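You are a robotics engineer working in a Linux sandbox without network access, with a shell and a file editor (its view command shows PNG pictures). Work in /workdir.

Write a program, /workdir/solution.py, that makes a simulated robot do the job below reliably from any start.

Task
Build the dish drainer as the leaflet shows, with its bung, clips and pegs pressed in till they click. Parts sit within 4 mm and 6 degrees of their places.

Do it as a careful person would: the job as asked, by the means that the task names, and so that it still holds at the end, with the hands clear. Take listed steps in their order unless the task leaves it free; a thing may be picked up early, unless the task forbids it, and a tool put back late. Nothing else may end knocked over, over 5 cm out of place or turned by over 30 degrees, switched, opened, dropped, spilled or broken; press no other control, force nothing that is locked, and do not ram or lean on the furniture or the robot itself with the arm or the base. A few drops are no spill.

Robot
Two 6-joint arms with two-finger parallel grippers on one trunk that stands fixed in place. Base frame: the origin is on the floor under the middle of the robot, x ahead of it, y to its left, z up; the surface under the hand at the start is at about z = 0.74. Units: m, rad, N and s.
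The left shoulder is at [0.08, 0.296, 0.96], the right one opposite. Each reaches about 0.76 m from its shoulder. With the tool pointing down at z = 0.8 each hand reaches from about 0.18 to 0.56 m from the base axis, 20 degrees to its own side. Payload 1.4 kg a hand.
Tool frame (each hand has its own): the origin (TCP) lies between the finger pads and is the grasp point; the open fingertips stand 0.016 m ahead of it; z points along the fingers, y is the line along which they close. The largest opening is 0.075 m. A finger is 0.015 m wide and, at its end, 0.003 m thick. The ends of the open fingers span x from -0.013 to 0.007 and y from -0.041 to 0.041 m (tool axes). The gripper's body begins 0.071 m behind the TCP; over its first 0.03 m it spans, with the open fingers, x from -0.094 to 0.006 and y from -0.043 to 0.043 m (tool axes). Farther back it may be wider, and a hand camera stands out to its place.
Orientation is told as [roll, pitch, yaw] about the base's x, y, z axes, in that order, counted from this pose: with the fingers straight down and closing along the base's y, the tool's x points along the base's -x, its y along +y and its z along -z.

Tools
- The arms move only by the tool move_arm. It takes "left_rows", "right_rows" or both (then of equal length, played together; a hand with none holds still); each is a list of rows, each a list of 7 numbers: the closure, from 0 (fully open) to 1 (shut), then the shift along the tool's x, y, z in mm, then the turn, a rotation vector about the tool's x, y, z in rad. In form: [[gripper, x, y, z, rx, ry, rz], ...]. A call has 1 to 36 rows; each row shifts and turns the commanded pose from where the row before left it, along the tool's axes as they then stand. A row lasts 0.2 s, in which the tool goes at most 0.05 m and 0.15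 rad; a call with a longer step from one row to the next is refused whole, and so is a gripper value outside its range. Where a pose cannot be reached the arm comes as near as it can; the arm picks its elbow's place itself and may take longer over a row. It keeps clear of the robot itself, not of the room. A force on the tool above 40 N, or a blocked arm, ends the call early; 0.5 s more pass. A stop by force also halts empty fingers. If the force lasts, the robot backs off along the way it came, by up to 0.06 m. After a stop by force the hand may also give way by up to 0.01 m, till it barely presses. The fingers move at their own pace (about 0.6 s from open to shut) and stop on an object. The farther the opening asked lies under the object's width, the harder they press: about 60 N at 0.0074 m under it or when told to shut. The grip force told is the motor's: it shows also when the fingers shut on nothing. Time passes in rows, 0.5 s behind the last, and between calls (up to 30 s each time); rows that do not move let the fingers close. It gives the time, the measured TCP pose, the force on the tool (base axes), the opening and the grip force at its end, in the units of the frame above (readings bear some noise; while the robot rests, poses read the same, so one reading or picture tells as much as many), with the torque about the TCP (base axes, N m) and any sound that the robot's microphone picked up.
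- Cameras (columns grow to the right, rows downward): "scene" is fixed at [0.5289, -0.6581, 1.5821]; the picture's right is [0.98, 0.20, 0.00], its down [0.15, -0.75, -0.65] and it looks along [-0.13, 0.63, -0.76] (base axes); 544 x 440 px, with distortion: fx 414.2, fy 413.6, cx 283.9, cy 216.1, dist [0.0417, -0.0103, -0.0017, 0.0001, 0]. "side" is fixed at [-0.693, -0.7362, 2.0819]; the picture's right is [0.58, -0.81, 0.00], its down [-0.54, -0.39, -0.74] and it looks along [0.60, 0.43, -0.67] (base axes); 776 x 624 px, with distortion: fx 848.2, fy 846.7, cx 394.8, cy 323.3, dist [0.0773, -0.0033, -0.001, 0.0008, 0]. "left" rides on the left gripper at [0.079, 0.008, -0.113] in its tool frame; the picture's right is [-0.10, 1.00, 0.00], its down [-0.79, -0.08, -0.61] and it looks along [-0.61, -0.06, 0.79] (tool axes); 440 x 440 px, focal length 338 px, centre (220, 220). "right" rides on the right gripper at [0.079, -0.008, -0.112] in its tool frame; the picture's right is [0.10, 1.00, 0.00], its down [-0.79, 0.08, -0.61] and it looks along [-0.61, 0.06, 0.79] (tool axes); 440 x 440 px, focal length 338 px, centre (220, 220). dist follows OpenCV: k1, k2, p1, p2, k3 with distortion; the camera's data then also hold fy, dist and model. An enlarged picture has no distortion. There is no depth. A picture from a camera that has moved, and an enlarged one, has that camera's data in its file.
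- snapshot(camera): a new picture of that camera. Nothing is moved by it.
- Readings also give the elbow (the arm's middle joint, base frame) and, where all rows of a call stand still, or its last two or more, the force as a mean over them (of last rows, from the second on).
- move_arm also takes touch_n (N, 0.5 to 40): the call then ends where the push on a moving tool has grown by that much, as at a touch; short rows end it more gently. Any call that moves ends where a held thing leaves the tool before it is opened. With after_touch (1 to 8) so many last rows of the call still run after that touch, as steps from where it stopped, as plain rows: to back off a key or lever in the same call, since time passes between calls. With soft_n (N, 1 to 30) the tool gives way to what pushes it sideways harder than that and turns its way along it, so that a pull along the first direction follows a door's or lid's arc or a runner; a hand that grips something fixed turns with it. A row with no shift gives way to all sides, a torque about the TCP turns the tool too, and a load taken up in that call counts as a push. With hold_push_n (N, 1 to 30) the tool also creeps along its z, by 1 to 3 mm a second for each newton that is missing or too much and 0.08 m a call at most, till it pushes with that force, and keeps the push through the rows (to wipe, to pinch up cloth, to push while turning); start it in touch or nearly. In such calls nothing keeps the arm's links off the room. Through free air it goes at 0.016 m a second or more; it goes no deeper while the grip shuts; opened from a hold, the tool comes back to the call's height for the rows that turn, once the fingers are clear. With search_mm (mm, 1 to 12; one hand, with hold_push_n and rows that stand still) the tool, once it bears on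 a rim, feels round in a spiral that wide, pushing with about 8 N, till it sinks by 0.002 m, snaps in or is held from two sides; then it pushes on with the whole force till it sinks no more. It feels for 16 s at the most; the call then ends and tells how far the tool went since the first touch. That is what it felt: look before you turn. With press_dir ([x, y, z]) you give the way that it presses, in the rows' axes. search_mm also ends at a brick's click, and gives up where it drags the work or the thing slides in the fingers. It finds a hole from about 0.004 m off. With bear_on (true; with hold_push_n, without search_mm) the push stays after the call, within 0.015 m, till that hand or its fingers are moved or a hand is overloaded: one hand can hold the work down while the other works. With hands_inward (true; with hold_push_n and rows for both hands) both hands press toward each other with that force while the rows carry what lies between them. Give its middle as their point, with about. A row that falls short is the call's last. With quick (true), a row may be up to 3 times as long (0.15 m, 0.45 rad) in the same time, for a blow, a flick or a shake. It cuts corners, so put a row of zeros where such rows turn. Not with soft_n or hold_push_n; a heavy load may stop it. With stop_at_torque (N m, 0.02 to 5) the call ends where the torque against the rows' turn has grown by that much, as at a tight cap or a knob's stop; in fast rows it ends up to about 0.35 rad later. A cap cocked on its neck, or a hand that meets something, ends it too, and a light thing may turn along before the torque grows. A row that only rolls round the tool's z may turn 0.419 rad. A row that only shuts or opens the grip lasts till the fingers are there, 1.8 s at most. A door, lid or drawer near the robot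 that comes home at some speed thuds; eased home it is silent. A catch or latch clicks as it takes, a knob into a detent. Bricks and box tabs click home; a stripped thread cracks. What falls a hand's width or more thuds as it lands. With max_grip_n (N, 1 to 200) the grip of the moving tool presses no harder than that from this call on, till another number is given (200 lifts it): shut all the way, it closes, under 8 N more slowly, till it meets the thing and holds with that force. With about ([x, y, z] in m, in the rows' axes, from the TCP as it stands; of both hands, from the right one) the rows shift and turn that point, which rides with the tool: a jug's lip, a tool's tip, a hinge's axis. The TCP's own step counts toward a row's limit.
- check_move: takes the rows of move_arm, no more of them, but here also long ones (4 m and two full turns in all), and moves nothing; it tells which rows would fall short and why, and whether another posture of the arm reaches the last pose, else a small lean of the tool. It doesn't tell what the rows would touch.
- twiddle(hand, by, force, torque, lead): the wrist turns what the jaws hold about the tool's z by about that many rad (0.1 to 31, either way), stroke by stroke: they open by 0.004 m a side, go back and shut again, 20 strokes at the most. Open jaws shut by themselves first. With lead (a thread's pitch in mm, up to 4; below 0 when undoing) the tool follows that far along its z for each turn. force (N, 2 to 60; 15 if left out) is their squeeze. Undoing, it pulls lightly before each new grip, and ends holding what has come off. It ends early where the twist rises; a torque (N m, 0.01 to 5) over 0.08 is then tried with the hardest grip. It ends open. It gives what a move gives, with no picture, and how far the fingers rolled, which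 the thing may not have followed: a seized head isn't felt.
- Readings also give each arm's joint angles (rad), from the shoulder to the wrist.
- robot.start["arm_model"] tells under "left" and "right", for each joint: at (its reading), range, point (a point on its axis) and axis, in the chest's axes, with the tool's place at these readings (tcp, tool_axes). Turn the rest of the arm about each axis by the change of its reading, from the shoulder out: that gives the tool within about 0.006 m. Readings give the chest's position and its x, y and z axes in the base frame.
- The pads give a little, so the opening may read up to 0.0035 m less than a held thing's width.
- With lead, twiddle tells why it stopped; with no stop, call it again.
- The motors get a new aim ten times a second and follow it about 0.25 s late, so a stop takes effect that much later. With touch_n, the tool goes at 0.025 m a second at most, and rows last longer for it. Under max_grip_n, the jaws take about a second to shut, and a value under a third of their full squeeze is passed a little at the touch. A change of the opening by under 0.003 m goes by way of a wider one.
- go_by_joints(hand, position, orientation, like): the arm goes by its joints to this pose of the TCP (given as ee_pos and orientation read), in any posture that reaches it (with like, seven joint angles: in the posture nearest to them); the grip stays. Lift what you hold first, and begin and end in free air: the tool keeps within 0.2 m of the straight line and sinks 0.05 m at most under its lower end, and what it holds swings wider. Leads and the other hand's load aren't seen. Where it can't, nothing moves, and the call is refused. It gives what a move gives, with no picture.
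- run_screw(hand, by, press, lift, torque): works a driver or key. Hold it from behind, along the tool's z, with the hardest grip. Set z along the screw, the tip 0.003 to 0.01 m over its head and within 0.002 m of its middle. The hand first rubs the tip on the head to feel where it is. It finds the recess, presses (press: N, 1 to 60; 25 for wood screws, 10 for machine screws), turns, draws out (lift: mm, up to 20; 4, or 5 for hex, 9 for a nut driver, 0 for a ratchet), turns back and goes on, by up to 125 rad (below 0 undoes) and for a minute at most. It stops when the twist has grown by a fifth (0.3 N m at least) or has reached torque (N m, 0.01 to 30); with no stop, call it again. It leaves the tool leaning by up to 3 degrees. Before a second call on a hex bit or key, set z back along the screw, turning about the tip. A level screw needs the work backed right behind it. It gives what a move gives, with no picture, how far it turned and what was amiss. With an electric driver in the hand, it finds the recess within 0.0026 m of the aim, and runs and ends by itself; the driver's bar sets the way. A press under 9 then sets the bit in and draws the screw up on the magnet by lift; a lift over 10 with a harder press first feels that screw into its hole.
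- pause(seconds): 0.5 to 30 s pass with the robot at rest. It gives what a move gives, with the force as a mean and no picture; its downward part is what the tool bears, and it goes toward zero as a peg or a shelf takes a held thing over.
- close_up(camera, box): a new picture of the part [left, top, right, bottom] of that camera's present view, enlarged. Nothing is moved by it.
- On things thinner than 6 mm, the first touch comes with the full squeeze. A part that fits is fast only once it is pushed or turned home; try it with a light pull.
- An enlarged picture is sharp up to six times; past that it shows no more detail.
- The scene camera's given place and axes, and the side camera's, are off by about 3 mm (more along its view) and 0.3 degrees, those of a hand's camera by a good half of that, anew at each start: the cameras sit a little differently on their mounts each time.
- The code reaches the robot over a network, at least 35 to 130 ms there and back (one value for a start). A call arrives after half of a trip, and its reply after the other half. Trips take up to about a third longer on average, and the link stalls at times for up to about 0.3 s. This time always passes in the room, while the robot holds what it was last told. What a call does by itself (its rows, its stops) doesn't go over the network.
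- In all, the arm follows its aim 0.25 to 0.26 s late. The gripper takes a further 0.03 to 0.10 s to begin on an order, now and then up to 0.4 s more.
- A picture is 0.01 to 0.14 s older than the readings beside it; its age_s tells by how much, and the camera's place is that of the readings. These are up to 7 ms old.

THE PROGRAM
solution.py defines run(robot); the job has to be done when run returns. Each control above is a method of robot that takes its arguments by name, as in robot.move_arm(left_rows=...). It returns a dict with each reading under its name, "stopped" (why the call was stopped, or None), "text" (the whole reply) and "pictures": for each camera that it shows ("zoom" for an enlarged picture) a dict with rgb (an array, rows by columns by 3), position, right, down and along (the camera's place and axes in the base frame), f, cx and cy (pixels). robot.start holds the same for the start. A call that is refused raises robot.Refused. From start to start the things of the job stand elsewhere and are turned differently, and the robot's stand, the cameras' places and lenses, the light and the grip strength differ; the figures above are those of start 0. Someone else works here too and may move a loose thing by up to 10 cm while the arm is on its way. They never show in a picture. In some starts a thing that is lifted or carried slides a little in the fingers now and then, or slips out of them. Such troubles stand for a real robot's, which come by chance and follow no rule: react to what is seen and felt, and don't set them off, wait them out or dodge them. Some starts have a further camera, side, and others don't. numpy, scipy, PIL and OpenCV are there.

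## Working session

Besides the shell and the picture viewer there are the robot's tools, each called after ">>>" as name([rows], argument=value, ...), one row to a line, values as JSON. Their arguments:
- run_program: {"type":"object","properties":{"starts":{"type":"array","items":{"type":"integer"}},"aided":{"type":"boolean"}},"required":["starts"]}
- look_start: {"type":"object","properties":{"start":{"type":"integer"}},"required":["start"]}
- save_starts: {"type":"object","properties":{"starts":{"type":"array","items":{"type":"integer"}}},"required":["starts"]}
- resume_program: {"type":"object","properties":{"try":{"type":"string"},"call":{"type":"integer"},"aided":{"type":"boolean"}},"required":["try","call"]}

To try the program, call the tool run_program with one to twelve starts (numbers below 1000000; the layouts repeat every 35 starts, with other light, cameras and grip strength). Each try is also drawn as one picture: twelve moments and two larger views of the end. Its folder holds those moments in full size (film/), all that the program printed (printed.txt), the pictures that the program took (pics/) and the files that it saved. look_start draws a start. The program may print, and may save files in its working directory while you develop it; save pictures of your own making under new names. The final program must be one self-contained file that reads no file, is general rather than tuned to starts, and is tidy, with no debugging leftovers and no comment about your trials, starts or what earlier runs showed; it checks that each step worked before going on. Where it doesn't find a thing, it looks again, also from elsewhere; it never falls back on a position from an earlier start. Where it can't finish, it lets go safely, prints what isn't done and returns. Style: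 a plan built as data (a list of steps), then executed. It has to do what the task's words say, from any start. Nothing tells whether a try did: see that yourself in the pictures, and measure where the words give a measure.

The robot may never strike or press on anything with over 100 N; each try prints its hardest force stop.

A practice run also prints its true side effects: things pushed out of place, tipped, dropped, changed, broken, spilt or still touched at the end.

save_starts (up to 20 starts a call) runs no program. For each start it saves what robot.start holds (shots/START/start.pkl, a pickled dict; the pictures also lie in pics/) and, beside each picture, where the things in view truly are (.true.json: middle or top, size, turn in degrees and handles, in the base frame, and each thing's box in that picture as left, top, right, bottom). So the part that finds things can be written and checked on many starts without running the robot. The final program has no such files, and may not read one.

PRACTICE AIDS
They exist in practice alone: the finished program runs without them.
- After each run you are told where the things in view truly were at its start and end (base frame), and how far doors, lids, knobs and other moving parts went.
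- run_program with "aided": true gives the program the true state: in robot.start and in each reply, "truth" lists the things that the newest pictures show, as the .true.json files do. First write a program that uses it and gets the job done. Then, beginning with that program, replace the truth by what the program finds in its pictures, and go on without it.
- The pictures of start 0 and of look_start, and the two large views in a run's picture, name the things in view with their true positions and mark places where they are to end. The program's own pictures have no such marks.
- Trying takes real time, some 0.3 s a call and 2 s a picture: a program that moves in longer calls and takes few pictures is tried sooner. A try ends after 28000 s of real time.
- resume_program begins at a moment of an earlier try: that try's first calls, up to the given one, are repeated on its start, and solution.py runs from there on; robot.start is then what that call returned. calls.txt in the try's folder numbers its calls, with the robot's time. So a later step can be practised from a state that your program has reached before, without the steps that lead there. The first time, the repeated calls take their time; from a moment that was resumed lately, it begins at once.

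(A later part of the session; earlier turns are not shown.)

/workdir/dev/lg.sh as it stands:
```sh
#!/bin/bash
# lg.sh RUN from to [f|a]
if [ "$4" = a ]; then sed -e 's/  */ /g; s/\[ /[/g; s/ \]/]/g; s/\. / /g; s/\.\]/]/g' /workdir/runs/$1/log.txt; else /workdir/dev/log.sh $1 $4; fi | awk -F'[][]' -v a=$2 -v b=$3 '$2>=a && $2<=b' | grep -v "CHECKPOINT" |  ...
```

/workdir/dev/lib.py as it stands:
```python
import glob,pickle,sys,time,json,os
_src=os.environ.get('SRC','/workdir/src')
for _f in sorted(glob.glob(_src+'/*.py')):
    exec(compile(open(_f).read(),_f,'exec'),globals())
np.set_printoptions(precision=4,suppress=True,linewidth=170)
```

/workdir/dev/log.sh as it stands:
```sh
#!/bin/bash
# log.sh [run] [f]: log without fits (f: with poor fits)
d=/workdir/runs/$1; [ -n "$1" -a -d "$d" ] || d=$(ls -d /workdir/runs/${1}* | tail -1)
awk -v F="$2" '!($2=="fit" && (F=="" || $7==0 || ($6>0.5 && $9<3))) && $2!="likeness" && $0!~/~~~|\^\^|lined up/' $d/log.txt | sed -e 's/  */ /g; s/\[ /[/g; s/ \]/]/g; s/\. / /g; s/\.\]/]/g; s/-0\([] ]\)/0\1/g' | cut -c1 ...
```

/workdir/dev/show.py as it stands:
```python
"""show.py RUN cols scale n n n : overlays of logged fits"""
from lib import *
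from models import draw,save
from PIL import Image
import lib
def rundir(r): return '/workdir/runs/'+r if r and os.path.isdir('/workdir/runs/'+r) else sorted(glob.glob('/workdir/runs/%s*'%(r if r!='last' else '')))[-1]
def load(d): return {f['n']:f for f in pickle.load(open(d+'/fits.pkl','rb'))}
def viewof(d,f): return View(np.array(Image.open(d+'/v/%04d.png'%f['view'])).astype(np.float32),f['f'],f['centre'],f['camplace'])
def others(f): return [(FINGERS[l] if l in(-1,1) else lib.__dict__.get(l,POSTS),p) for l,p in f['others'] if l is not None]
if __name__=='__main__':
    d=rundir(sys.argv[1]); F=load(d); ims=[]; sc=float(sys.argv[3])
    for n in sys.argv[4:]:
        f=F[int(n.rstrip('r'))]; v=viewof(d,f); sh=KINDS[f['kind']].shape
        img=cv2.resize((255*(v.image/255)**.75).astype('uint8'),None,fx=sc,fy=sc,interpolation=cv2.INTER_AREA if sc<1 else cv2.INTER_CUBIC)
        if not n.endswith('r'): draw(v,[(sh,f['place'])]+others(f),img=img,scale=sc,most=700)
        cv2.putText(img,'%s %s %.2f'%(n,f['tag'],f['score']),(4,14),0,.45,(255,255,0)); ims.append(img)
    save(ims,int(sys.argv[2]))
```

```bash
cd /workdir; dev/lg.sh 029_start1 0 800 | grep -A22 "===== handle" | grep -v "at grip\|in hand\|closed" | cut -c1-100 | head -64; dev/lg.sh 029_start17 408 420 | cut -c1-150;  dev/lg.sh 029_start17 478 520 | cut -c1-250
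```

```text
[489] ===== handle_clip0 right cost 2.0 [-12 0 19] lean 30 
[505] line up [1.3 -0.6 15.5] [-12 0.1 0]
[508] line up [1.4 1.9 18.1] [-11.8 -0.1 0.1]
[511] line up [0.2 -0.1 16.4] [-12.1 -0.1 0]
[514] line up [0 2.4 15.9] [-11.9 0.2 0.1]
[516] rest [-0.6 2.1 9] [-12.2 -0.2 -0.3]
[517] drawn [0 -8 7.5] [-13.8 0.1 -0.4]
[518] righted [0.8 -7 4.1] [-1.3 0.1 -0.4]
[520] upright [-0.2 -0.2 3.1] [-0.9 0.4 -0.1]
[520] [-0.2 -0.8 3.1] [-0.5 0.4 -0.1]
[521] >> ['heard: snap']
[521] down [-0.5 0.2 0] [-0.8 0.4 0]
[526] left True 0.6 0.1 [-0.1 -0.6 0.1] [-0.3 0.1 0]
[526] ===== handle_clip1 left cost 8.1 [22 0 42] lean 26 relay
[542] line up [-0.7 -0.6 8.9] [0.3 0.4 -0.2]
[544] down [-0.6 0 0.7] [0.2 0.4 -0.1]
[546] home? True 0.4 2.0 [-0.1 0.2 1.6] [0.1 0.6 -0.2]
[549] left True 0.5 1.0 [0.3 -0.3 0.7] [1.1 0.5 0]
[549] ===== handle_clip1 left cost 1.6 [0 0 20] lean 11 
[564] line up [0.9 0.4 16.7] [12 -0.2 0.4]
[567] line up [0.4 -2.1 16.7] [11.8 -0.2 -0.4]
[569] rest [0.3 -2.1 8.2] [12.3 0 0]
[570] drawn [0 6.2 6.6] [13.4 0 0.3]
[571] righted [0.4 5.3 3.4] [0.9 0.1 0.2]
[573] upright [-0.1 -0.4 4.7] [1.3 0.4 0.2]
[573] [-0.1 1.6 4.7] [0.2 0.4 0.2]
[575] upright [0.1 -0.7 4.5] [0.8 0.6 0.1]
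[575] [0.1 0.5 4.5] [0.2 0.6 0.1]
[576] >> ['heard: snap']
[576] down [0 -1.3 -1] [0.6 0.2 0.2]
[581] left True 0.2 0.4 [-0.2 0 0.3] [-0.1 0.2 0.3]
[581] ===== peg3 right cost 0.9 [0 0 80] lean 29 
[598] line up [-1.2 0.1 16.8] [-0.2 0 0.2]
[600] line up [1.9 0.7 18.6] [0.2 -0.5 0.2]
[603] line up [-1.6 -1.5 15.5] [-0.1 0.5 0.1]
[408] >> ['heard: snap']
[408] down [-1.2 -0.2 -0.5] [-0.5 0.3 -0.1]
[413] left True 0.3 1.1 [0.1 0.2 0.8] [0 0.3 0.1]
[413] ===== rod0 right cost 1.5 [0 20 1] lean 30 
[416] >> ['right hand out of reach, approached as far as the arm can: row 31 (row 31: the arm would meet the other arm; short by 0.013 m and 0.017 rad
[416] TROUBLE the right arm was stopped on its way
[419] missing []
[419] ===== rod0 left cost 1.8 [0 0 1] lean 30 
[481] left True 1.3 -0.0 [0.5 -0.9 -0.6] [-0.3 0 -0.2]
[481] ===== rod6 left cost 11.7 [0 80 3] lean 30 relay
[487] at grip [-0.7 -0.5 3.6] [0 -0.3 0.1] short 4.6
[489] at grip [-0.8 -0.4 3.7] [0.2 -0.5 -0.1] short 4.6
[491] at grip [-0.7 -0.4 3.7] [0.2 -0.6 -0.1] short 4.6
[492] >> ['stops so far: 1, the hardest at 40 N', 'stopped in row 2 (left hand): the force on the tool passed its limit at 40 N (the readings are from after the stop); th
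[493] >> ['stops so far: 1, the hardest at 40 N']
[494] >> ['stops so far: 1, the hardest at 40 N']
[494] closed gap 8.7 57.3 [-0.7 -1.8 6.9] [0.4 -0.3 0]
[495] >> ['stops so far: 1, the hardest at 40 N']
[496] in hand [1.3 0.1 -6.5] [0 0.5 -0.1] gap 8.7
[497] >> ['stops so far: 1, the hardest at 40 N']
[499] >> ['stops so far: 1, the hardest at 40 N']
[500] line up [0.4 -2.9 8.1] [-0.3 -0.4 -0.2]
[501] >> ['stops so far: 1, the hardest at 40 N']
[502] >> ['stops so far: 1, the hardest at 40 N']
[502] down [0.7 -5.2 -0.4] [-0.9 -0.5 0.1]
[503] >> ['stops so far: 1, the hardest at 40 N']
[504] home? True 5.0 2.3 [0.7 -4.9 0.1] [-1.1 -0.5 0.1]
[505] >> ['stops so far: 1, the hardest at 40 N']
[506] >> ['stops so far: 1, the hardest at 40 N']
[507] left True 2.4 1.0 [0.6 -2.3 0.1] [-0.5 0 0.1]
[507] ===== rod6 left cost 2.0 [0 0 1] lean 15 
[508] >> ['stops so far: 1, the hardest at 40 N']
[509] >> ['stops so far: 1, the hardest at 40 N']
[511] >> ['stops so far: 1, the hardest at 40 N']
[512] >> ['stops so far: 1, the hardest at 40 N']
[513] at grip [0.3 -1.6 2.4] [0.4 -0.1 -0.1] short 0.5
[514] >> ['stops so far: 1, the hardest at 40 N']
[515] at grip [0.3 -1.6 2.3] [0.3 0 0] short 0.5
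[516] >> ['stops so far: 1, the hardest at 40 N']
[517] at grip [0.4 -1.5 2.1] [0.4 0 0] short 0.5
[518] >> ['stops so far: 1, the hardest at 40 N']
[518] closed gap 8.7 57.8 [1 -1 2.5] [0.2 -0.1 -0.1]
[519] >> ['stops so far: 1, the hardest at 40 N']
[520] in hand [-0.9 0 -2.4] [0 0 0] gap 8.7
```

```bash
cd /workdir/dev; for a in 0 1; do python t_now.py 029_start3 63 $a seat 3; done;  python t_now.py 029_start3 63 1 src 3; for a in 0 1; do python t_now.py 029_start6 349 $a rough 4; done; python show.py 029_start17 3 1 $(grep -a "^\[4\(85\|87\|96\)\] *fit" ../runs/029_start17/log.txt | awk '{print $3}' | head -3)
```

```text
bung0 True [ 692. -278.  753.] -1
bung0 finite 71
[ 0.  0. 22.] w12 sk0 z [-0.  0. -1.] x [-0.3 -1.  -0. ] cost 1.5 room 0.16 [9, 9, 20, 20, 20, 20] True
[ 0.  0. 22.] w12 sk0 z [-0.  0. -1.] x [0.7 0.7 0. ] cost 1.8 room 0.15 [9, 9, 20, 20, 20, 20] True
[ 0.  0. 22.] w12 sk0 z [-0.  0. -1.] x [0.9 0.5 0. ] cost 6.7 room 0.08 [9, 9, 20, 20, 20, 20] True
bung0 True [ 692. -278.  753.] -1
bung0 finite 34
[ 0.  0. 22.] w12 sk0 z [ 0.13  0.48 -0.87] x [-0.2 -0.8 -0.5] cost 0.6 room 0.34 [5, 5, 20, 20, 20, 20] True
[ 0.  0. 22.] w12 sk0 z [ 0.17  0.62 -0.76] x [-0.2 -0.7 -0.6] cost 0.4 room 0.66 [5, 5, 20, 20, 20, 20] True
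[ 0.  0. 22.] w12 sk0 z [ 0.2   0.74 -0.64] x [-0.2 -0.6 -0.8] cost 0.6 room 0.89 [5, 5, 20, 5, 20, 20] False
bung0 True [ 692. -278.  753.] -1
bung0 finite 17
[ 0.  0. 22.] w12 sk0 z [ 0.62  0.15 -0.77] x [-0.7 -0.2 -0.6] cost 0.9 room 0.26 [3, 3, -4, -2, 20, 10] False
[ 0.  0. 22.] w12 sk0 z [ 0.62 -0.18 -0.77] x [-0.7  0.2 -0.6] cost 1.2 room 0.21 [2, 2, -5, -4, 20, 12] False
[ 0.  0. 22.] w12 sk0 z [ 0.55  0.53 -0.64] x [-0.5 -0.4 -0.8] cost 1.3 room 0.23 [3, 2, -5, -11, 20, 6] False
long_clip0 True [180. -68. 748.] 65
long_clip0 finite 118
[ 0.  0. 14.] w15 sk36 z [-0.64 -0.08 -0.76] x [ 0.2  0.9 -0.3] cost 2.2 room 0.12 [4, -1, 11, 20, 20, 20] False
[42.  0. 14.] w15 sk36 z [-0.68 -0.4  -0.62] x [-0.   0.9 -0.5] cost 1.7 room 0.61 [-1, 4, 12, 5, 20, 20] False
[ 0.  0. 14.] w15 sk27 z [-0.53 -0.13 -0.84] x [ 0.3  0.9 -0.3] cost 1.1 room 0.40 [-3, 1, 5, 20, 20, 20] False
[-42.   0.  14.] w15 sk9 z [-0.38 -0.53 -0.76] x [ 0.2  0.7 -0.6] cost 0.5 room 0.85 [3, -5, 8, 1, 20, 20] False
long_clip0 True [180. -68. 748.] 65
long_clip0 finite 102
[ 0.  0. 14.] w15 sk-18 z [-0.28  0.13 -0.95] x [-0.4 -0.9  0. ] cost 0.4 room 0.83 [-2, -1, 0, 8, 20, 20] False
[-42.   0.  14.] w15 sk-36 z [-0.53  0.25 -0.81] x [-0.4 -0.9  0. ] cost 1.4 room 0.71 [3, -3, 4, 5, 20, 20] False
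[42.  0. 14.] w15 sk-9 z [-0.14  0.06 -0.99] x [-0.4 -0.9  0. ] cost 0.2 room 0.81 [-3, 5, 4, 11, 20, 20] False
[42.  0. 14.] w15 sk0 z [ 0. -0. -1.] x [-0.4 -0.9  0. ] cost 0.1 room 0.84 [4, -1, -5, 10, 20, 20] False
```

View /workdir/pics/m.png

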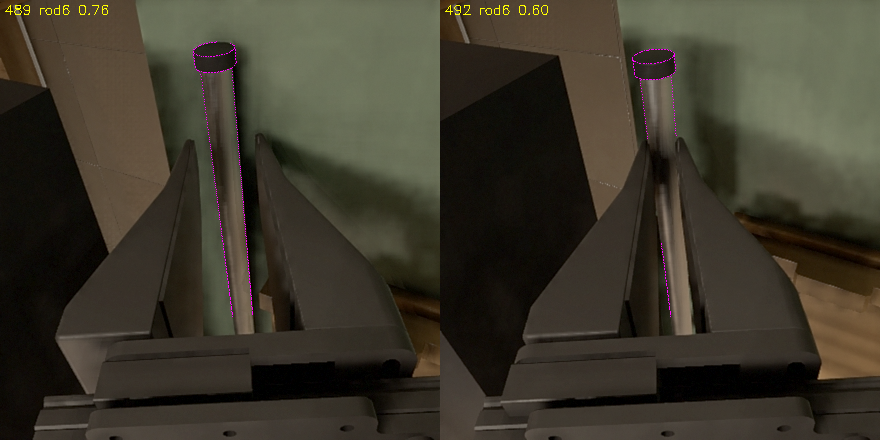

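```bash
cd /workdir; wc -l src/*.py; ls dev; ls runs | tail -20
```

```text
   199 src/a_math.py
   104 src/b_geom.py
    96 src/c_parts.py
   106 src/c_qkinds.py
   247 src/d_vision.py
    79 src/d_wfind.py
   151 src/e_belief.py
   205 src/f_arm.py
   216 src/g_cell.py
    95 src/h_space.py
   142 src/i_survey.py
    92 src/j_grasp.py
    51 src/k_plan.py
   149 src/k_rmoves.py
   264 src/l_hands.py
   103 src/m_job.py
  2299 total
__pycache__
base.py
build.py
cmp.py
darm.py
devrun.py
ed.py
fix.pkl
lg.sh
lib.py
log.sh
models.py
mont.py
off.py
pp.sh
refit.py
show.py
sum.sh
t_b1.py
t_cal.py
t_conf.py
t_err.py
t_feat.py
t_find.py
t_guess.py
t_lay.py
t_map.py
t_now.py
t_one.py
t_plan.py
t_rod.py
t_self.py
t_self2.py
t_slip.py
t_trunk.py
t_why.py
tr.py
025_start6
025_start9
026_start1
026_start17
026_start18
026_start2
026_start22
026_start3
026_start6
026_start8
027_start0
028_start0
029_start1
029_start17
029_start23
029_start3
029_start4
029_start5
029_start6
029_start8
```

```bash
cd /workdir; cat src/j_grasp.py src/k_plan.py src/k_rmoves.py
```

```text
# ---------------------------------------------------------------- choosing how to take hold

@dataclass
class Hold:
    arm: Arm
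    grip: Grip
    twin: np.ndarray
    aloft: bool
    opening: float = 0.0
    cost: float = 0.0

    def tool(self, place, back=0.0):
        """The tool's pose for a thing at this pose, or some way back along the open fingers' way in."""
        tool = place @ self.twin @ self.grip.place
        return shifted(tool, -back * self.way(tool)) if back else tool

    def way(self, tool):
        return tool[:3, 2] if self.aloft else unit(-Z + tool[:3, 1] * tool[2, 1])


class Access:
    """The ways in which one arm can hold a kind of thing at one pose, and come and go."""

    HOVER = 45 * MM

    def __init__(self, space, kind, place, grips=None, aloft=False, seat=False, least=2 * MM):
        self.seat, self.least = seat, least
        self.slanted = [nudged(shifted(place, Z * kind.sunk), twist) for _, twist in kind.slants()] * (seat and kind.straddles)
        self.space, self.kind, self.place, self.grips, self.aloft = space, kind, place, grips or kind.grips, aloft
        self.tools = place @ kind.twins @ np.array([grip.place for grip in self.grips])[:, None]
        self.rise, tools = 0.0 if aloft else max(kind.sunk + 20 * MM, self.HOVER), self.tools.reshape(-1, 4, 4)
        usable = (tools[:, 2, 2] < -0.2) & (abs(tools[:, 2, 1]) < 0.85)
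        room = np.zeros(len(tools))
        if usable.any():
            room[usable] = np.minimum(*(space.arm.hand.joints_for(shifted(tools[usable], Z * z))[1] for z in (-5 * MM, self.rise)))
        costs = 1.5 * (1 + tools[:, 2, 2]) + 3 * tools[:, 2, 1] ** 2 + (0.2 / np.maximum(room, 0.01)) ** 2
        sight = unit((inverse(tools @ space.arm.camera.local) @ place @ np.r_[Z * kind.sunk, 1])[:, :3])
        costs += (np.maximum(np.arccos(sight[:, 2]) - 25 * DEG, 0) / (11 * DEG)) ** 2 * seat
        for tool in space.mishaps:
            costs += 4 * np.exp(-(distance(tools, tool) / (15 * MM)) ** 2 - (angle(tools, tool) / (15 * DEG)) ** 2)
        self.costs = np.where(room > 0.04 + 15 * min(least, 2 * MM), costs, np.inf).reshape(len(self.grips), -1)
        self.bounds, self.holds = self.costs.min(1), {}

    def hold(self, g):
        """The cheapest hold with one of the grips that keeps clear of everything, or None."""
        if g not in self.holds:
            best = None
            for t in np.argsort(self.costs[g])[:14]:
                if self.costs[g, t] + 0.3 < (best.cost if best else np.inf):
                    best = min(filter(None, (self.check(g, t), best)), key=lambda hold: hold.cost, default=None)
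            self.holds[g], self.bounds[g] = best, best.cost if best else np.inf
        return self.holds[g]

    def best(self, count):
        """The same access with only a few grips, the cheapest that work here."""
        own = np.array([grip.cost for grip in self.grips])
        order = (g for g in np.argsort(own + self.bounds) if np.isfinite(self.bounds[g]) and self.hold(g))
        grips = [self.grips[g] for g in itertools.islice(order, count)]
        return grips and Access(self.space, self.kind, self.place, grips)

    def check(self, g, t, space=None):
        hold, space, least = Hold(self.space.arm, self.grips[g], self.kind.twins[t], self.aloft), space or self.space, self.least
        tools = [hold.tool(self.place, back) for back in (0, 12 * MM, 28 * MM, self.HOVER)]
        postures, room = hold.arm.hand.joints_for(np.array(tools + [shifted(tools[0], Z * self.rise)]))
        found, holding = [], postures[:1]
        if self.slanted:
            tilted, spare = hold.arm.hand.joints_for(hold.tool(np.array(self.slanted)))
            room, holding = np.r_[room, spare + 0.02], np.r_[holding, tilted]
        for spare in (10 * MM, 5.5 * MM) if room.min() > 0.025 + 12 * min(least, 2 * MM) else ():
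            opening = hold.grip.width + 2 * spare
            tips = 1.5 * MM + spare * abs(tools[0][2, 1])
            clear = space.clearance(postures, opening, least + 10 * MM, least=least, tips=tips).min()
            if self.seat and clear > least:
                clear = min(clear, space.clearance(holding, hold.grip.width, least + 10 * MM, tips=tips).min())
            clear += 2 * MM - least
            if clear > 2 * MM:
                found.append(replace(hold, opening=opening, cost=self.costs[g, t] + (3 * MM / clear) ** 2 + (2.5 * MM / spare) ** 2))
            if clear > 7 * MM or clear < -6 * MM:
                break
        return min(found, key=lambda hold: hold.cost, default=None)


def cheapest(*accesses, under=np.inf):
    """One grip that suits all these accesses: its cost and the hold for each, or None."""
    own, best = np.array([grip.cost for grip in accesses[0].grips]), None
    for g in np.argsort(own + sum(access.bounds for access in accesses)):
        holds = [access.hold(g) for access in accesses if own[g] + sum(a.bounds[g] for a in accesses) + 0.3 < under]
        if len(holds) == len(accesses) and all(holds) and own[g] + sum(hold.cost for hold in holds) < under:
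            under = own[g] + sum(hold.cost for hold in holds)
            best = (under, *holds)
    return best

# ---------------------------------------------------------------- the plan

@dataclass(eq=False)
class Step:
    part: str
    seat: np.ndarray  # where the part belongs, in the axes of what carries it
    hosts: tuple = ()  # the steps whose parts carry it; without any, the tray does
    clicks: bool = False
    thing: Thing = None
    stand: Frame = None  # the table or a fixture, for a part that is only set down

    @property
    def on_table(self):
        return self.stand is not None and not isinstance(self.stand, Thing)

    @property
    def depth(self):
        return 0.0 if self.on_table else KINDS[self.part].sunk

    def carriers(self, cell):
        return [self.stand] if self.stand else [step.thing for step in self.hosts] or [cell.tray]

    def plumb(self, cell):
        """The seat's pose with each part under it exactly in its own seat."""
        return (self.hosts[0].plumb(cell) if self.hosts else self.carriers(cell)[0].place) @ self.seat

    def place(self, cell):
        places = [thing.place @ self.seat for thing in self.carriers(cell)]
        if len(places) == 1:
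            return places[0]
        along = unit(places[1][:3, 3] - places[0][:3, 3])
        across = unit(np.cross(along, Z))
        return pose((places[0][:3, 3] + places[1][:3, 3]) / 2, np.c_[across, along, np.cross(across, along)])


def leaflet():
    """The steps in the order that the leaflet shows."""
    sides = tuple(Step("side", at_mm(0, y, FLOOR)) for y in (-SLOT_Y, SLOT_Y))
    pot = Step("pot", at_mm(0, POCKET_Y, FLOOR))
    return [
        Step("bung", at_mm(DRAIN_X, 0, FLOOR), clicks=True),
        *sides[::-1],
        *(Step("rod", at_mm(x, 0, LOW_BED + 5), sides) for x in LOW_NOTCHES),
        *(Step("long clip", at_mm(np.mean(LOW_NOTCHES), 0, LOW_TOP - CLIP_LEG), (side,), clicks=True) for side in sides),
        *(Step("rod", at_mm(x, 0, HIGH_BED + 5), sides) for x in HIGH_NOTCHES),
        *(Step("handle clip", at_mm(np.mean(HIGH_NOTCHES), 0, HIGH_TOP - CLIP_LEG), (side,), clicks=True) for side in sides),
        *(Step("peg", at_mm(x, SOCKET_Y, SOCKET_TOP - PEG_SHANK), clicks=True) for x in SOCKET_XS),
        pot,
        Step("divider", at_mm(0, 0, 3), (pot,)),
    ]

# ---------------------------------------------------------------- choosing the next move for a step

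@dataclass
class Move:
    cost: float
    thing: Thing
    take: Hold
    goal: Step
    meeting: tuple = ()  # where the part changes hands on the way: its pose, the giver's hold and the taker's


def free_patches(cell, thing):
    """Steps that would stand a part on the table, those best within reach of both hands first."""
    kind, table = thing.kind, cell.table.place
    period = 180 if kind.axis is Y else 360 / len(kind.twins)
    spots = [level(x, y, kind.standing, yaw) for x in np.arange(max(cell.extent[0, 0] + 0.05, 0.23), 0.6, 0.03)
             for y in np.arange(-0.5, 0.55, 0.035) for yaw in np.arange(0, period, 30) * DEG]
    places = table @ np.array(spots)
    gaps = Space(cell, cell.arms[0], [thing, *cell.arms]).gaps(kind.shape, places, 0.05, tips=1.0)
    corners = apply(places, kind.shape.frame)[..., :2]
    on_table = ((corners > cell.extent[0] + 0.03) & (corners < cell.extent[1] - 0.03)).all((1, 2))
    far = np.max([np.linalg.norm(places[:, :3, 3] - arm.kinematics.base, axis=1) for arm in cell.arms], 0)
    order = [i for i in np.argsort(np.maximum(far, 0.47) - 4 * gaps) if gaps[i] > 0.015 and on_table[i]]
    return [Step(kind.name, spots[i], stand=cell.table) for i in order[:10] + order[10::len(order) // 60 + 1]]


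def free_places(cell, thing):
    """Steps that would put a part back in the holder or the cradle, or the divider between two rods like a plate."""
    others = [other for other in cell.things if other.kind is thing.kind and other is not thing]
    racked = [("divider", cell.tray, at_mm(np.mean(LOW_NOTCHES[2:]), y, FLOOR)) for y in (0, -35, 35)]
    return [Step(name, local, stand=fixture) for name, fixture, local in stocked(cell) + racked * all(t.fitted for t in cell.stock["rod"])
            if name == thing.kind.name and fixture.known
            and all(thing.shape.distance(apply(inverse(fixture.place @ local) @ other.place, other.shape.skin), 0.02).min() > 0.012
                    for other in others)]


class Planner:
    """Finds the easiest way to get one of a step's parts to its seat: at once, by way of a stop, or from hand to hand."""

    EASY = 4.5

    def __init__(self, cell, step, later, only=None):
        self.cell, self.step, self.later, self.kind = cell, step, later, KINDS[step.part]
        self.spaces = {arm: Space(cell, arm, [cell.other(arm)]) for arm in cell.arms}
        self.seat = {arm: Access(self.spaces[arm], self.kind, step.place(cell), seat=True) for arm in cell.arms}
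        loose = [thing for thing in cell.stock[step.part] if thing.known and not thing.fitted]
        astray = [thing for thing in loose if cell.over_tray(thing.place)]
        self.sources = [(thing, arm, Access(self.spaces[arm], self.kind, thing.place))
                        for thing in ([only] if only else astray or loose) for arm in cell.arms]
        self.sources.sort(key=lambda source: source[2].bounds.min())
        self.best, self.stops = None, {}

    @property
    def bound(self):
        return self.best.cost if self.best else 60.0

    def move(self):
        for thing, arm, here in self.sources:
            found = cheapest(here, self.seat[arm], under=self.bound)
            if found:
                self.best = Move(found[0], thing, found[1], self.step)
        last_leg = min((found[0] for found in map(cheapest, self.seat.values()) if found), default=np.inf)
        for way, effort in ((self.set_down, 2.5), (self.hand_over, 4.0), (self.fetch, 4.0)):
            for thing, arm, here in self.sources:
                if self.bound > max(self.EASY, effort + last_leg + 2):
                    way(thing, arm, here, effort)
        return self.best

    def clearing(self):
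        """A move that sets aside another part which is in the way."""
        cell = self.cell
        for wanted in dict.fromkeys(source[0] for source in self.sources):
            near = [t for t in cell.things if t.kind.grips and not t.fitted and t is not wanted and distance(t.place, wanted.place) < 0.25]
            for thing in sorted(near, key=lambda t: np.linalg.norm(t.corners - wanted.middle, axis=1).min()):
                thing.known = False
                helps = Planner(cell, self.step, self.later, wanted).move()
                thing.known = True
                if helps:
                    planner = Planner(cell, Step(thing.kind.name, inverse(cell.tray.place) @ thing.place), [], thing)
                    planner.stops[thing] = [stop for stop in planner.stops_for(thing) if distance(stop.place(cell), wanted.place) > 0.27]
                    for source in planner.sources:
                        planner.set_down(*source, 0)
                    if planner.best:
                        return planner.best
        return None

    def stops_for(self, thing):
        if thing not in self.stops:
            spare_seats = [replace(step) for step in self.later if step.part == self.step.part == "side"]
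            self.stops[thing] = spare_seats or free_places(self.cell, thing) + (free_patches(self.cell, thing) if self.kind.stands else [])
        return self.stops[thing]

    def fetch(self, thing, arm, _, effort):
        if self.kind.rough:
            self.set_down(thing, arm, Access(self.spaces[arm], self.kind, thing.place, self.kind.rough), effort)

    def set_down(self, thing, arm, here, effort):
        here = here.best(12)
        start = here and cheapest(here)
        if not start or effort + start[0] + 2 > self.bound:
            return
        for count, stop in enumerate(self.stops_for(thing)):
            if count > 14 and self.bound < effort + start[0] + 8:
                break
            place = stop.place(self.cell)
            first = cheapest(here, Access(self.spaces[arm], self.kind, place, here.grips), under=self.bound - effort - 1.5)
            for taker in self.cell.arms if first else ():
                second = cheapest(Access(self.spaces[taker], self.kind, place), self.seat[taker], under=self.bound - effort - first[0])
                if second:
                    self.best = Move(effort + first[0] + second[0], thing, first[1], stop)

    def hand_over(self, thing, arm, here, effort):
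        other, kind, grips = self.cell.other(arm), self.kind, self.kind.grips
        there, own = self.seat[other], np.array([grip.cost for grip in grips])
        ends = [cheapest(access) for access in (here, there)]
        if not all(ends) or effort + ends[0][0] + ends[1][0] + 1 > self.bound:
            return
        for access in (here, there):
            for g in np.flatnonzero(np.isfinite(access.bounds)):
                access.hold(g)
        stations = [level(x, y, 0.95, yaw) for x in (0.3, 0.38) for y in (-0.06, 0.06) for yaw in np.arange(0, 360, 30) * DEG]
        meetings = [[Access(self.spaces[a], kind, place, aloft=True, least=6 * MM) for a in (arm, other)] for place in stations]
        costs = np.array([(own + here.bounds + give.bounds / 2)[:, None] + own + there.bounds + take.bounds / 2 for give, take in meetings])
        tries = {}
        for index in np.argsort(costs, axis=None):
            m, g, h = np.unravel_index(index, costs.shape)
            if effort + costs[m, g, h] + 0.5 > self.bound:
                break
            give, take = meetings[m]
            s, t = give.costs[g].argmin(), take.costs[h].argmin()
            if (g, s, h, t) not in tries:
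                tries[g, s, h, t] = 5 * grippers_clear(kind.twins[s] @ grips[g].place, kind.twins[t] @ grips[h].place, grips[g].width, grips[h].width)
            if not tries[g, s, h, t]:
                continue
            tries[g, s, h, t] -= 1
            bodies = [a.body(a.hand.joints_for(tool)[0], grips[i].width) for a, tool, i in ((arm, give.tools[g, s], g), (other, take.tools[h, t], h))]
            holds = [access.check(i, j, Space(self.cell, a, self.cell.arms, body))
                     for access, i, j, a, body in ((give, g, s, arm, bodies[1]), (take, h, t, other, bodies[0]))]
            cost = all(holds) and effort + own[g] + own[h] + here.bounds[g] + there.bounds[h] + (holds[0].cost + holds[1].cost) / 2
            if cost and cost < self.bound:
                self.best = Move(cost, thing, here.hold(g), self.step, (stations[m], *holds))


def grippers_clear(first, second, *widths):
    """Whether two grippers at these poses keep far enough from each other."""
    points = np.vstack([apply(place, shape.skin[::3]) for shape, place in Arm.gripper(second, widths[1])])
    return all(shape.distance(apply(inverse(place), points), 0.012).min() > 7 * MM + spare
               for (shape, place), spare in zip(Arm.gripper(first, widths[0] + 11 * MM), Space.SPARE))
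```

```bash
cd /workdir; cat src/l_hands.py src/m_job.py
```

```text
# ---------------------------------------------------------------- taking things and putting them in place

class Lost(Trouble):
    """A thing is not where it was believed to be."""

    def __init__(self, thing, where):
        super().__init__("the %s is not %s" % (thing.kind.name, where))
        self.thing = thing


class Slid(Trouble):
    """A part is still held, but not as before."""


def posture(arm, tool):
    postures, room = arm.hand.joints_for(tool[None])
    if room[0] < 0.02:
        raise Trouble("out of the %s arm's reach" % arm.name)
    return postures[0]


def grasp(cell, thing, hold):
    """Close the fingers on a thing, looking at it on the way."""
    arm, grip, planned = hold.arm, hold.grip, thing.middle
    cell.attempt = arm, hold.tool(thing.place)
    arm.set_gap(hold.opening)
    travel(cell, arm, posture(arm, hold.tool(thing.place, Access.HOVER)))
    thing.loosen(thing.looseness(1.5, 1))
    if not cell.look(arm.camera, [thing], tries=3):
        raise Lost(thing, "where it was")
    if np.linalg.norm(thing.middle - planned) > 9 * MM and not hold.aloft:
        raise Trouble("the %s has to be taken another way" % thing.kind.name)
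    tool = hold.tool(thing.place)
    tips = min(apply(place, shape.corners)[:, 2].min() for shape, place in arm.gripper(tool, hold.opening)[:2])
    short = max(0, cell.table.place[2, 3] - tips) / -hold.way(tool)[2]
    arm.settle(hold.tool(thing.place, 28 * MM), hold.way(tool))
    for _ in range(3):
        arm.glide(hold.tool(thing.place, short), pace=8 * MM, kept=0.8, learn=0.5)
        cell.look(arm.camera, [thing], tries=3)
        say('at grip',tw(difference(arm.hand.place,hold.tool(thing.place,short))),'short %.1f'%(short*1e3))  #D
        if distance(arm.hand.place, hold.tool(thing.place, short)) < (1.3 if short else 2.5) * MM:
            break
    if short > MM:  # leaning fingers only get down to a thing on the table once they are nearly shut
        arm.set_gap(grip.width + 5 * MM)
        arm.push(-Z * 1.5, hold.tool(thing.place), 5)
    arm.set_gap(0)
    say('closed gap %.1f'%(arm.gap*1e3),arm.reply[arm.name+'_grasp_force'],tw(difference(arm.hand.place,hold.tool(thing.place))))  #D
    if not -4.5 * MM < arm.gap - grip.width < 2 * MM + grip.width * abs(grip.skew) / 2:
        arm.set_gap(hold.opening)
        raise Lost(thing, "gripped")
    tool = nudged(grip.place, difference(hold.tool(thing.place), arm.hand.place) * [1, 0, 1, 0, 1, 0])
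    thing.reset(arm.hand, inverse(tool), np.zeros((6, 6)))
    thing.pinned = thing.kind.axis is Y or any(grip is other for other in thing.kind.grips)
    unsure = 6 if thing.pinned else 3 + 0.6 * abs(grip.skew) / DEG
    thing.loosen(thing.looseness(np.array([1.5, 5, 1.5]), np.array([unsure, 1.5 if thing.pinned else 4, unsure])))
    arm.held, arm.grip, arm.dropped = thing, grip, False


def check_hold(cell, arm):
    """Measure how a part lies in the fingers, in which it may have slid or turned."""
    thing = arm.held
    if arm.empty or not (cell.look(arm.camera, [thing], tries=3) or any(cell.refind(camera, thing, 9, 14) for camera in (arm.camera, *cell.cameras))):
        raise Lost(thing, "in the hand")
    say('in hand',tw(difference(arm.grip.place,inverse(arm.held.local))),'gap %.1f'%(arm.gap*1e3))  #D


def pick(cell, thing, hold):
    """Take a thing and lift it clear of what it stood in."""
    grasp(cell, thing, hold)
    hold.arm.shift(Z * (thing.kind.sunk + 20 * MM), pace=8 * MM, learn=0)
    check_hold(cell, hold.arm)


def hand_over(cell, place, give, take):
    giver, thing = give.arm, give.arm.held
    travel(cell, giver, posture(giver, give.tool(place)))
    check_hold(cell, giver)
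    grasp(cell, thing, replace(take, twin=inverse(give.twin) @ take.twin))
    giver.set_gap(give.opening)
    giver.held = None
    giver.shift(-giver.hand.place[:3, 2] * Access.HOVER, pace=10 * MM)
    thing.loosen(thing.looseness(1, 1))
    check_hold(cell, take.arm)


class Placing:
    """Puts the part that an arm holds into a step's seat."""

    def __init__(self, cell, arm, step):
        self.cell, self.arm, self.step, self.thing, self.kind = cell, arm, step, arm.held, arm.held.kind
        grip = replace(arm.grip, place=inverse(self.thing.local))
        self.hold = Access(Space(cell, arm, [cell.other(arm)]), self.kind, step.place(cell), [grip],
                           seat=not step.on_table, least=-MM).hold(0)
        if not self.hold:
            raise Trouble("no way to seat the %s as it is held" % self.kind.name)

    def st(self,n): say(n,tw(self.misfit),'F',self.arm.force)  #D

    def tool(self, height, twist=np.zeros(6)):
        """The tool's pose with the part above its seat, and shifted and tilted by a twist."""
        return nudged(self.step.place(self.cell), twist + np.r_[Z * height, 0, 0, 0]) @ self.hold.twin @ inverse(self.thing.local)

    @property
    def misfit(self):
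        """How far the part is off its seat: a twist in the seat's axes."""
        return difference(self.step.place(self.cell), self.thing.place @ inverse(self.hold.twin))

    def watch(self, sure=0.45 * MM):
        """Measure the part and what is to carry it, with one camera after another till both are known well enough."""
        cell, step, thing, seen = self.cell, self.step, self.thing, []
        points = np.vstack([thing.corners, apply(step.place(cell), thing.shape.frame)])
        points = np.vstack([points + d * 0.04 for d in (X, -X, Y, -Y)])
        witnesses = [] if step.on_table else list(dict.fromkeys([step.stand or cell.tray, *step.carriers(cell)]))
        if self.arm.held:
            thing.loosen(thing.looseness(0.5, 0.6))
        for camera in (self.arm.camera, *cell.cameras):
            seen += cell.look(camera, witnesses + [thing], points)
            doubt = max(np.diag(cell.belief.doubt(thing, carrier)[1])[:2].max() for carrier in step.carriers(cell))
            placed = step.on_table or any(witness in seen for witness in witnesses)
            if thing in seen and placed and (np.sqrt(doubt) < sure or step.on_table or camera is not self.arm.camera):
                break
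        if not placed:
            raise Lost(witnesses[0], "where it was")
        return thing in seen

    def line_up(self, twist, within):
        """Bring the part to just above its seat, judged by the cameras."""
        for attempt in range(4):
            self.arm.settle(self.tool(self.step.depth + 7 * MM, twist), -Z)
            if not self.watch():
                check_hold(self.cell, self.arm)
                raise Slid("the %s has moved in the fingers" % self.kind.name)
            self.st('line up')  #D
            if abs(self.misfit - twist)[:2].max() < within + 0.2 * MM * attempt:
                break

    def drop_in(self):
        self.line_up(np.zeros(6), 3 * MM if self.step.on_table else 0.7 * MM)
        if self.step.depth > 15 * MM:
            self.arm.shift(-Z * (self.misfit[2] - self.step.depth + 10 * MM), pace=4 * MM, kept=0.9, learn=0)
            if self.misfit[2] > self.step.depth - 4 * MM:
                return
        self.arm.shift(-Z * (self.arm.hand.pose_at(self.arm.goal) - self.tool(0))[2, 3], pace=4 * MM, kept=0.9, learn=0)
        self.arm.push(-Z * 4)

    def slant_in(self):
        """Let one edge dip in first, draw it against the seat's wall, and right the part there."""
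        arm, depth, (ways, twists) = self.arm, self.step.depth, zip(*self.kind.slants())
        postures, room = arm.hand.joints_for(np.array([self.tool(depth, twist) for twist in twists]))
        clear = Space(self.cell, arm).clearance(postures, arm.gap, 8 * MM)
        outward = np.sign(np.array(ways)[:, 1] * self.step.hosts[0].seat[1, 3]) if self.kind.straddles else 0
        best = np.argmax(np.minimum(room / 0.15, clear / (8 * MM)) * (1 + 0.4 * outward) + 0.01 * room)
        twist, draw = twists[best], self.step.place(self.cell)[:3, :3] @ ways[best]
        self.line_up(twist, 1.0 * MM)
        arm.glide(self.tool(depth - MM, twist), pace=3 * MM, kept=0.9, learn=0)
        arm.push(-Z * 2)
        self.st('rest')  #D
        arm.push(draw * 4 - Z * 2, self.tool(depth - MM, twist * [0, 0, 0, 1, 1, 1]), 5)
        self.st('drawn')  #D
        arm.push(draw * 3 - Z * (0 if self.kind.straddles else 3), self.tool(depth - 4 * MM), 6)
        self.st('righted')  #D
        if self.kind.straddles:
            if outward[best] < 0:
                arm.push(-draw * 3, rows=8)
            self.set_upright(depth - 4 * MM)
        arm.push(-Z * 4, self.tool(0, self.upright), 4 + int(depth / (6 * MM)))

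    @property
    def upright(self):
        """The twist from a clip's seat to where that seat is when its side does not lean."""
        return difference(self.step.place(self.cell), self.step.plumb(self.cell)) * [0, 1, 0, 1, 0, 0] * self.kind.straddles

    def set_upright(self, height):
        """With a clip's legs astride a side, bring that side upright: a leaning one jams the rods."""
        self.arm.push(np.zeros(3), self.tool(height, self.upright), 5)
        for attempt in range(3):
            self.arm.hand.moved(self.arm.hand.q, 0.3)
            self.cell.sway(1)
            self.watch(sure=1)
            self.st('upright'); say(tw(self.misfit-self.upright))  #D
            if (abs(self.misfit - self.upright)[:2] < np.array([0.7, 1.0]) * MM).all():
                break
            self.arm.glide(self.tool(height, self.upright), pace=3 * MM, kept=0.9, learn=0.5)

    def seat(self):
        """Gives whether the part has gone home."""
        arm, step, robot = self.arm, self.step, self.cell.robot
        self.cell.attempt = arm, self.tool(0)
        travel(self.cell, arm, posture(arm, self.tool(step.depth + 20 * MM)))
        robot.clicked, straddles = False, self.kind.straddles and not step.on_table
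        for attempt in range(4):
            self.thing.loosen(self.thing.looseness(0.3, 0.3))
            self.watch(sure=0)
            checkpoint(self.cell,'lined up')  #D
            self.slant_in() if straddles or (attempt and not step.on_table) else self.drop_in()
            self.st('down')  #D
            for force in (8, 12, 16, 21, 27) if step.clicks else ():
                if robot.clicked or abs(self.misfit[:2]).max() > 7 * MM or (force > 8 and self.misfit[2] > max(step.depth - 4 * MM, 4.5 * MM)):
                    break
                arm.push(-Z * force)
                self.st('push %d'%force)  #D
            sunk = self.misfit[2] < 3.5 * MM
            arm.push(-Z * 1.5, rows=4)
            self.cell.sway(0.5 * bool(step.hosts))
            if robot.clicked if step.clicks else sunk and self.looks_home():
                return True
            arm.shift(Z * max(4 * MM, step.depth + 12 * MM - self.misfit[2]), pace=6 * MM, learn=0)
            self.thing.loosen(self.thing.looseness(1, 2))
            check_hold(self.cell, arm)
        return False

    @property
    def off(self):
        """How far the worse end of the part's foot is from its place: sideways, and above it."""
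        ends = apply(inverse(self.step.place(self.cell)) @ self.thing.place @ inverse(self.hold.twin), self.kind.foot) - self.kind.foot
        return np.linalg.norm(ends[:, :2], axis=1).max(), ends[:, 2].max()

    def looks_home(self):
        """Whether the cameras agree with the arm that the part is down, for it may have given way in the fingers."""
        self.thing.loosen(self.thing.looseness(0.7, 1.5))
        self.arm.hand.moved(self.arm.hand.q, 0.5)
        seen = self.watch(sure=0.6 * MM)
        self.st('home? %s %.1f %.1f'%(seen,self.off[0]*1e3,self.off[1]*1e3))  #D
        return self.step.on_table or not seen or (self.off[0] < (7 if self.step.stand else 3.5) * MM and self.off[1] < 3 * MM)

    def let_go(self):
        """Gives whether the part then sits in its seat."""
        cell, arm, thing, step = self.cell, self.arm, self.thing, self.step
        carrier = step.carriers(cell)[0]
        arm.set_gap(self.hold.opening)
        arm.held = None
        thing.reset(carrier, inverse(carrier.place) @ step.place(cell) @ self.hold.twin, np.zeros((6, 6)))
        arm.shift(-self.hold.way(arm.hand.place) * Access.HOVER, pace=8 * MM, learn=0)
        thing.fitted = step.clicks and cell.robot.clicked
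        thing.loosen(thing.looseness(*(0.4, 0.4) if thing.fitted else (2, 2)))
        seen = self.watch(sure=0) or thing.fitted or any(cell.refind(camera, thing, 7, 8) for camera in (*cell.cameras, arm.camera))
        self.st('left %s %.1f %.1f'%(seen,self.off[0]*1e3,self.off[1]*1e3))  #D
        seated = thing.fitted or step.stand or (not step.clicks and max(self.off) < 4 * MM)
        thing.rename(inverse(self.hold.twin))
        if len(step.hosts) > 1:
            thing.hand_to(cell.tray)
        if not seen:
            raise Lost(thing, "where it was put")
        return seated


def put(cell, arm, step):
    """Seat what an arm holds, and let go of it."""
    for _ in range(3):
        try:
            placing = Placing(cell, arm, step)
            home = placing.seat()
            break
        except Slid:
            home = False
    if not home:
        raise Trouble("the %s does not go in" % step.part)
    if not placing.let_go():
        raise Trouble("the %s is not in its seat" % step.part)
    if not step.stand:
        play = spread(np.array([0.5, 1.5 if step.part == "rod" else 0.4, 0.4]), np.array([1, 0.2, 0.3]))
        carrier = step.carriers(cell)[0]
        cell.belief.learn(placing.thing, carrier, inverse(carrier.place) @ step.place(cell), np.linalg.inv(play))

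# ---------------------------------------------------------------- carrying out the plan

def advance(cell, step, later):
    """Bring a part to a step's seat, or to where the other hand can take it on."""
    planner, cell.attempt = Planner(cell, step, later), None
    move = planner.move() or planner.clearing()
    if not move:
        raise Trouble("no %s is within reach" % step.part)
    thing, arm = move.thing, move.take.arm
    say('=====',tag(thing),arm.name,'cost %.1f'%move.cost,((move.take.grip.place@PAD)[:3,3]*1e3).round(),'lean %.0f'%(np.arccos(-move.take.tool(thing.place)[2,2])/DEG),'relay' if move.goal is not step else 'handover' if move.meeting else '')  #D
    park(cell, cell.other(arm), [thing.middle, move.goal.place(cell)[:3, 3]])
    pick(cell, thing, move.take)
    if move.meeting:
        hand_over(cell, *move.meeting)
        park(cell, arm, [step.place(cell)[:3, 3]])
        arm = cell.other(arm)
    put(cell, arm, move.goal)
    if move.goal is step:
        step.thing, thing.fitted = thing, True


def set_aside(cell, arm):
    """Put down what an arm holds: in a free place of its own if it can, else flat on the table."""
    thing = arm.held
    for stop in free_places(cell, thing) + (free_patches(cell, thing)[::4] if thing.kind.stands else []):
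        try:
            return put(cell, arm, stop)
        except Lost:
            break
        except Trouble:
            arm.anchor()
    if arm.held and not arm.empty:
        lay_down(cell, arm)
    arm.held, thing.known = None, False


def lay_down(cell, arm):
    """Lower what an arm holds onto a free patch of the table till it touches, and let go."""
    for stop in free_patches(cell, arm.held)[:60]:
        tool = pose(stop.place(cell)[:3, 3] + Z * 0.14, arm.hand.place[:3, :3])
        postures, room = arm.hand.joints_for(np.array([tool, shifted(tool, -Z * 0.13)]))
        if room.min() > 0.05:
            travel(cell, arm, postures[0])
            break
    arm.shift(-Z * (arm.hand.place[2, 3] - TABLE_Z), pace=5 * MM, touch_n=6)
    arm.set_gap(min(arm.gap + 0.02, arm.OPEN))


def withdraw(cell, lost=None):
    """Get both hands empty and out of the way."""
    for arm in cell.arms:
        arm.anchor()
        if arm.held and arm.empty:
            arm.held.hand_to(cell.table)
            arm.held.known, arm.held = False, None
        elif arm.held is lost and lost:
            lay_down(cell, arm)
            lost.hand_to(cell.table)
            arm.held = None
        elif arm.held:
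            set_aside(cell, arm)
    if lost:
        lost.known = False
    for arm in cell.arms:
        arm.anchor()
        park(cell, arm)


def carry_out(cell, step, later):
    """Do one step. After a mishap, clear the hands, look anew for what is amiss, and try again."""
    troubles = []
    for _ in range(12):
        if step.thing:
            return
        try:
            advance(cell, step, later)
        except Trouble as trouble:
            say('TROUBLE',trouble); checkpoint(cell,'trouble')  #D
            troubles.append(trouble)
            cell.mishaps += [cell.attempt] if cell.attempt else []
            if len(troubles) > 5:
                raise
            withdraw(cell, getattr(trouble, "thing", None))
            take_stock(cell, step.part)
        checkpoint(cell,'done')  #D
    raise Trouble("the %s does not get to its seat" % step.part)


def run(robot):
    cell, plan = Cell(robot), leaflet()
    try:
        survey(cell)
        for number, step in enumerate(plan):
            carry_out(cell, step, plan[number + 1:])
    except Trouble as trouble:
        print("Stopped: %s." % trouble)
    try:
        withdraw(cell)
    except Trouble as trouble:
        print("The hands are not clear: %s." % trouble)
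    undone = [step.part for step in plan if not step.thing]
    print("Not fitted: %s." % ", ".join(undone) if undone else "The dish drainer is built.")
```

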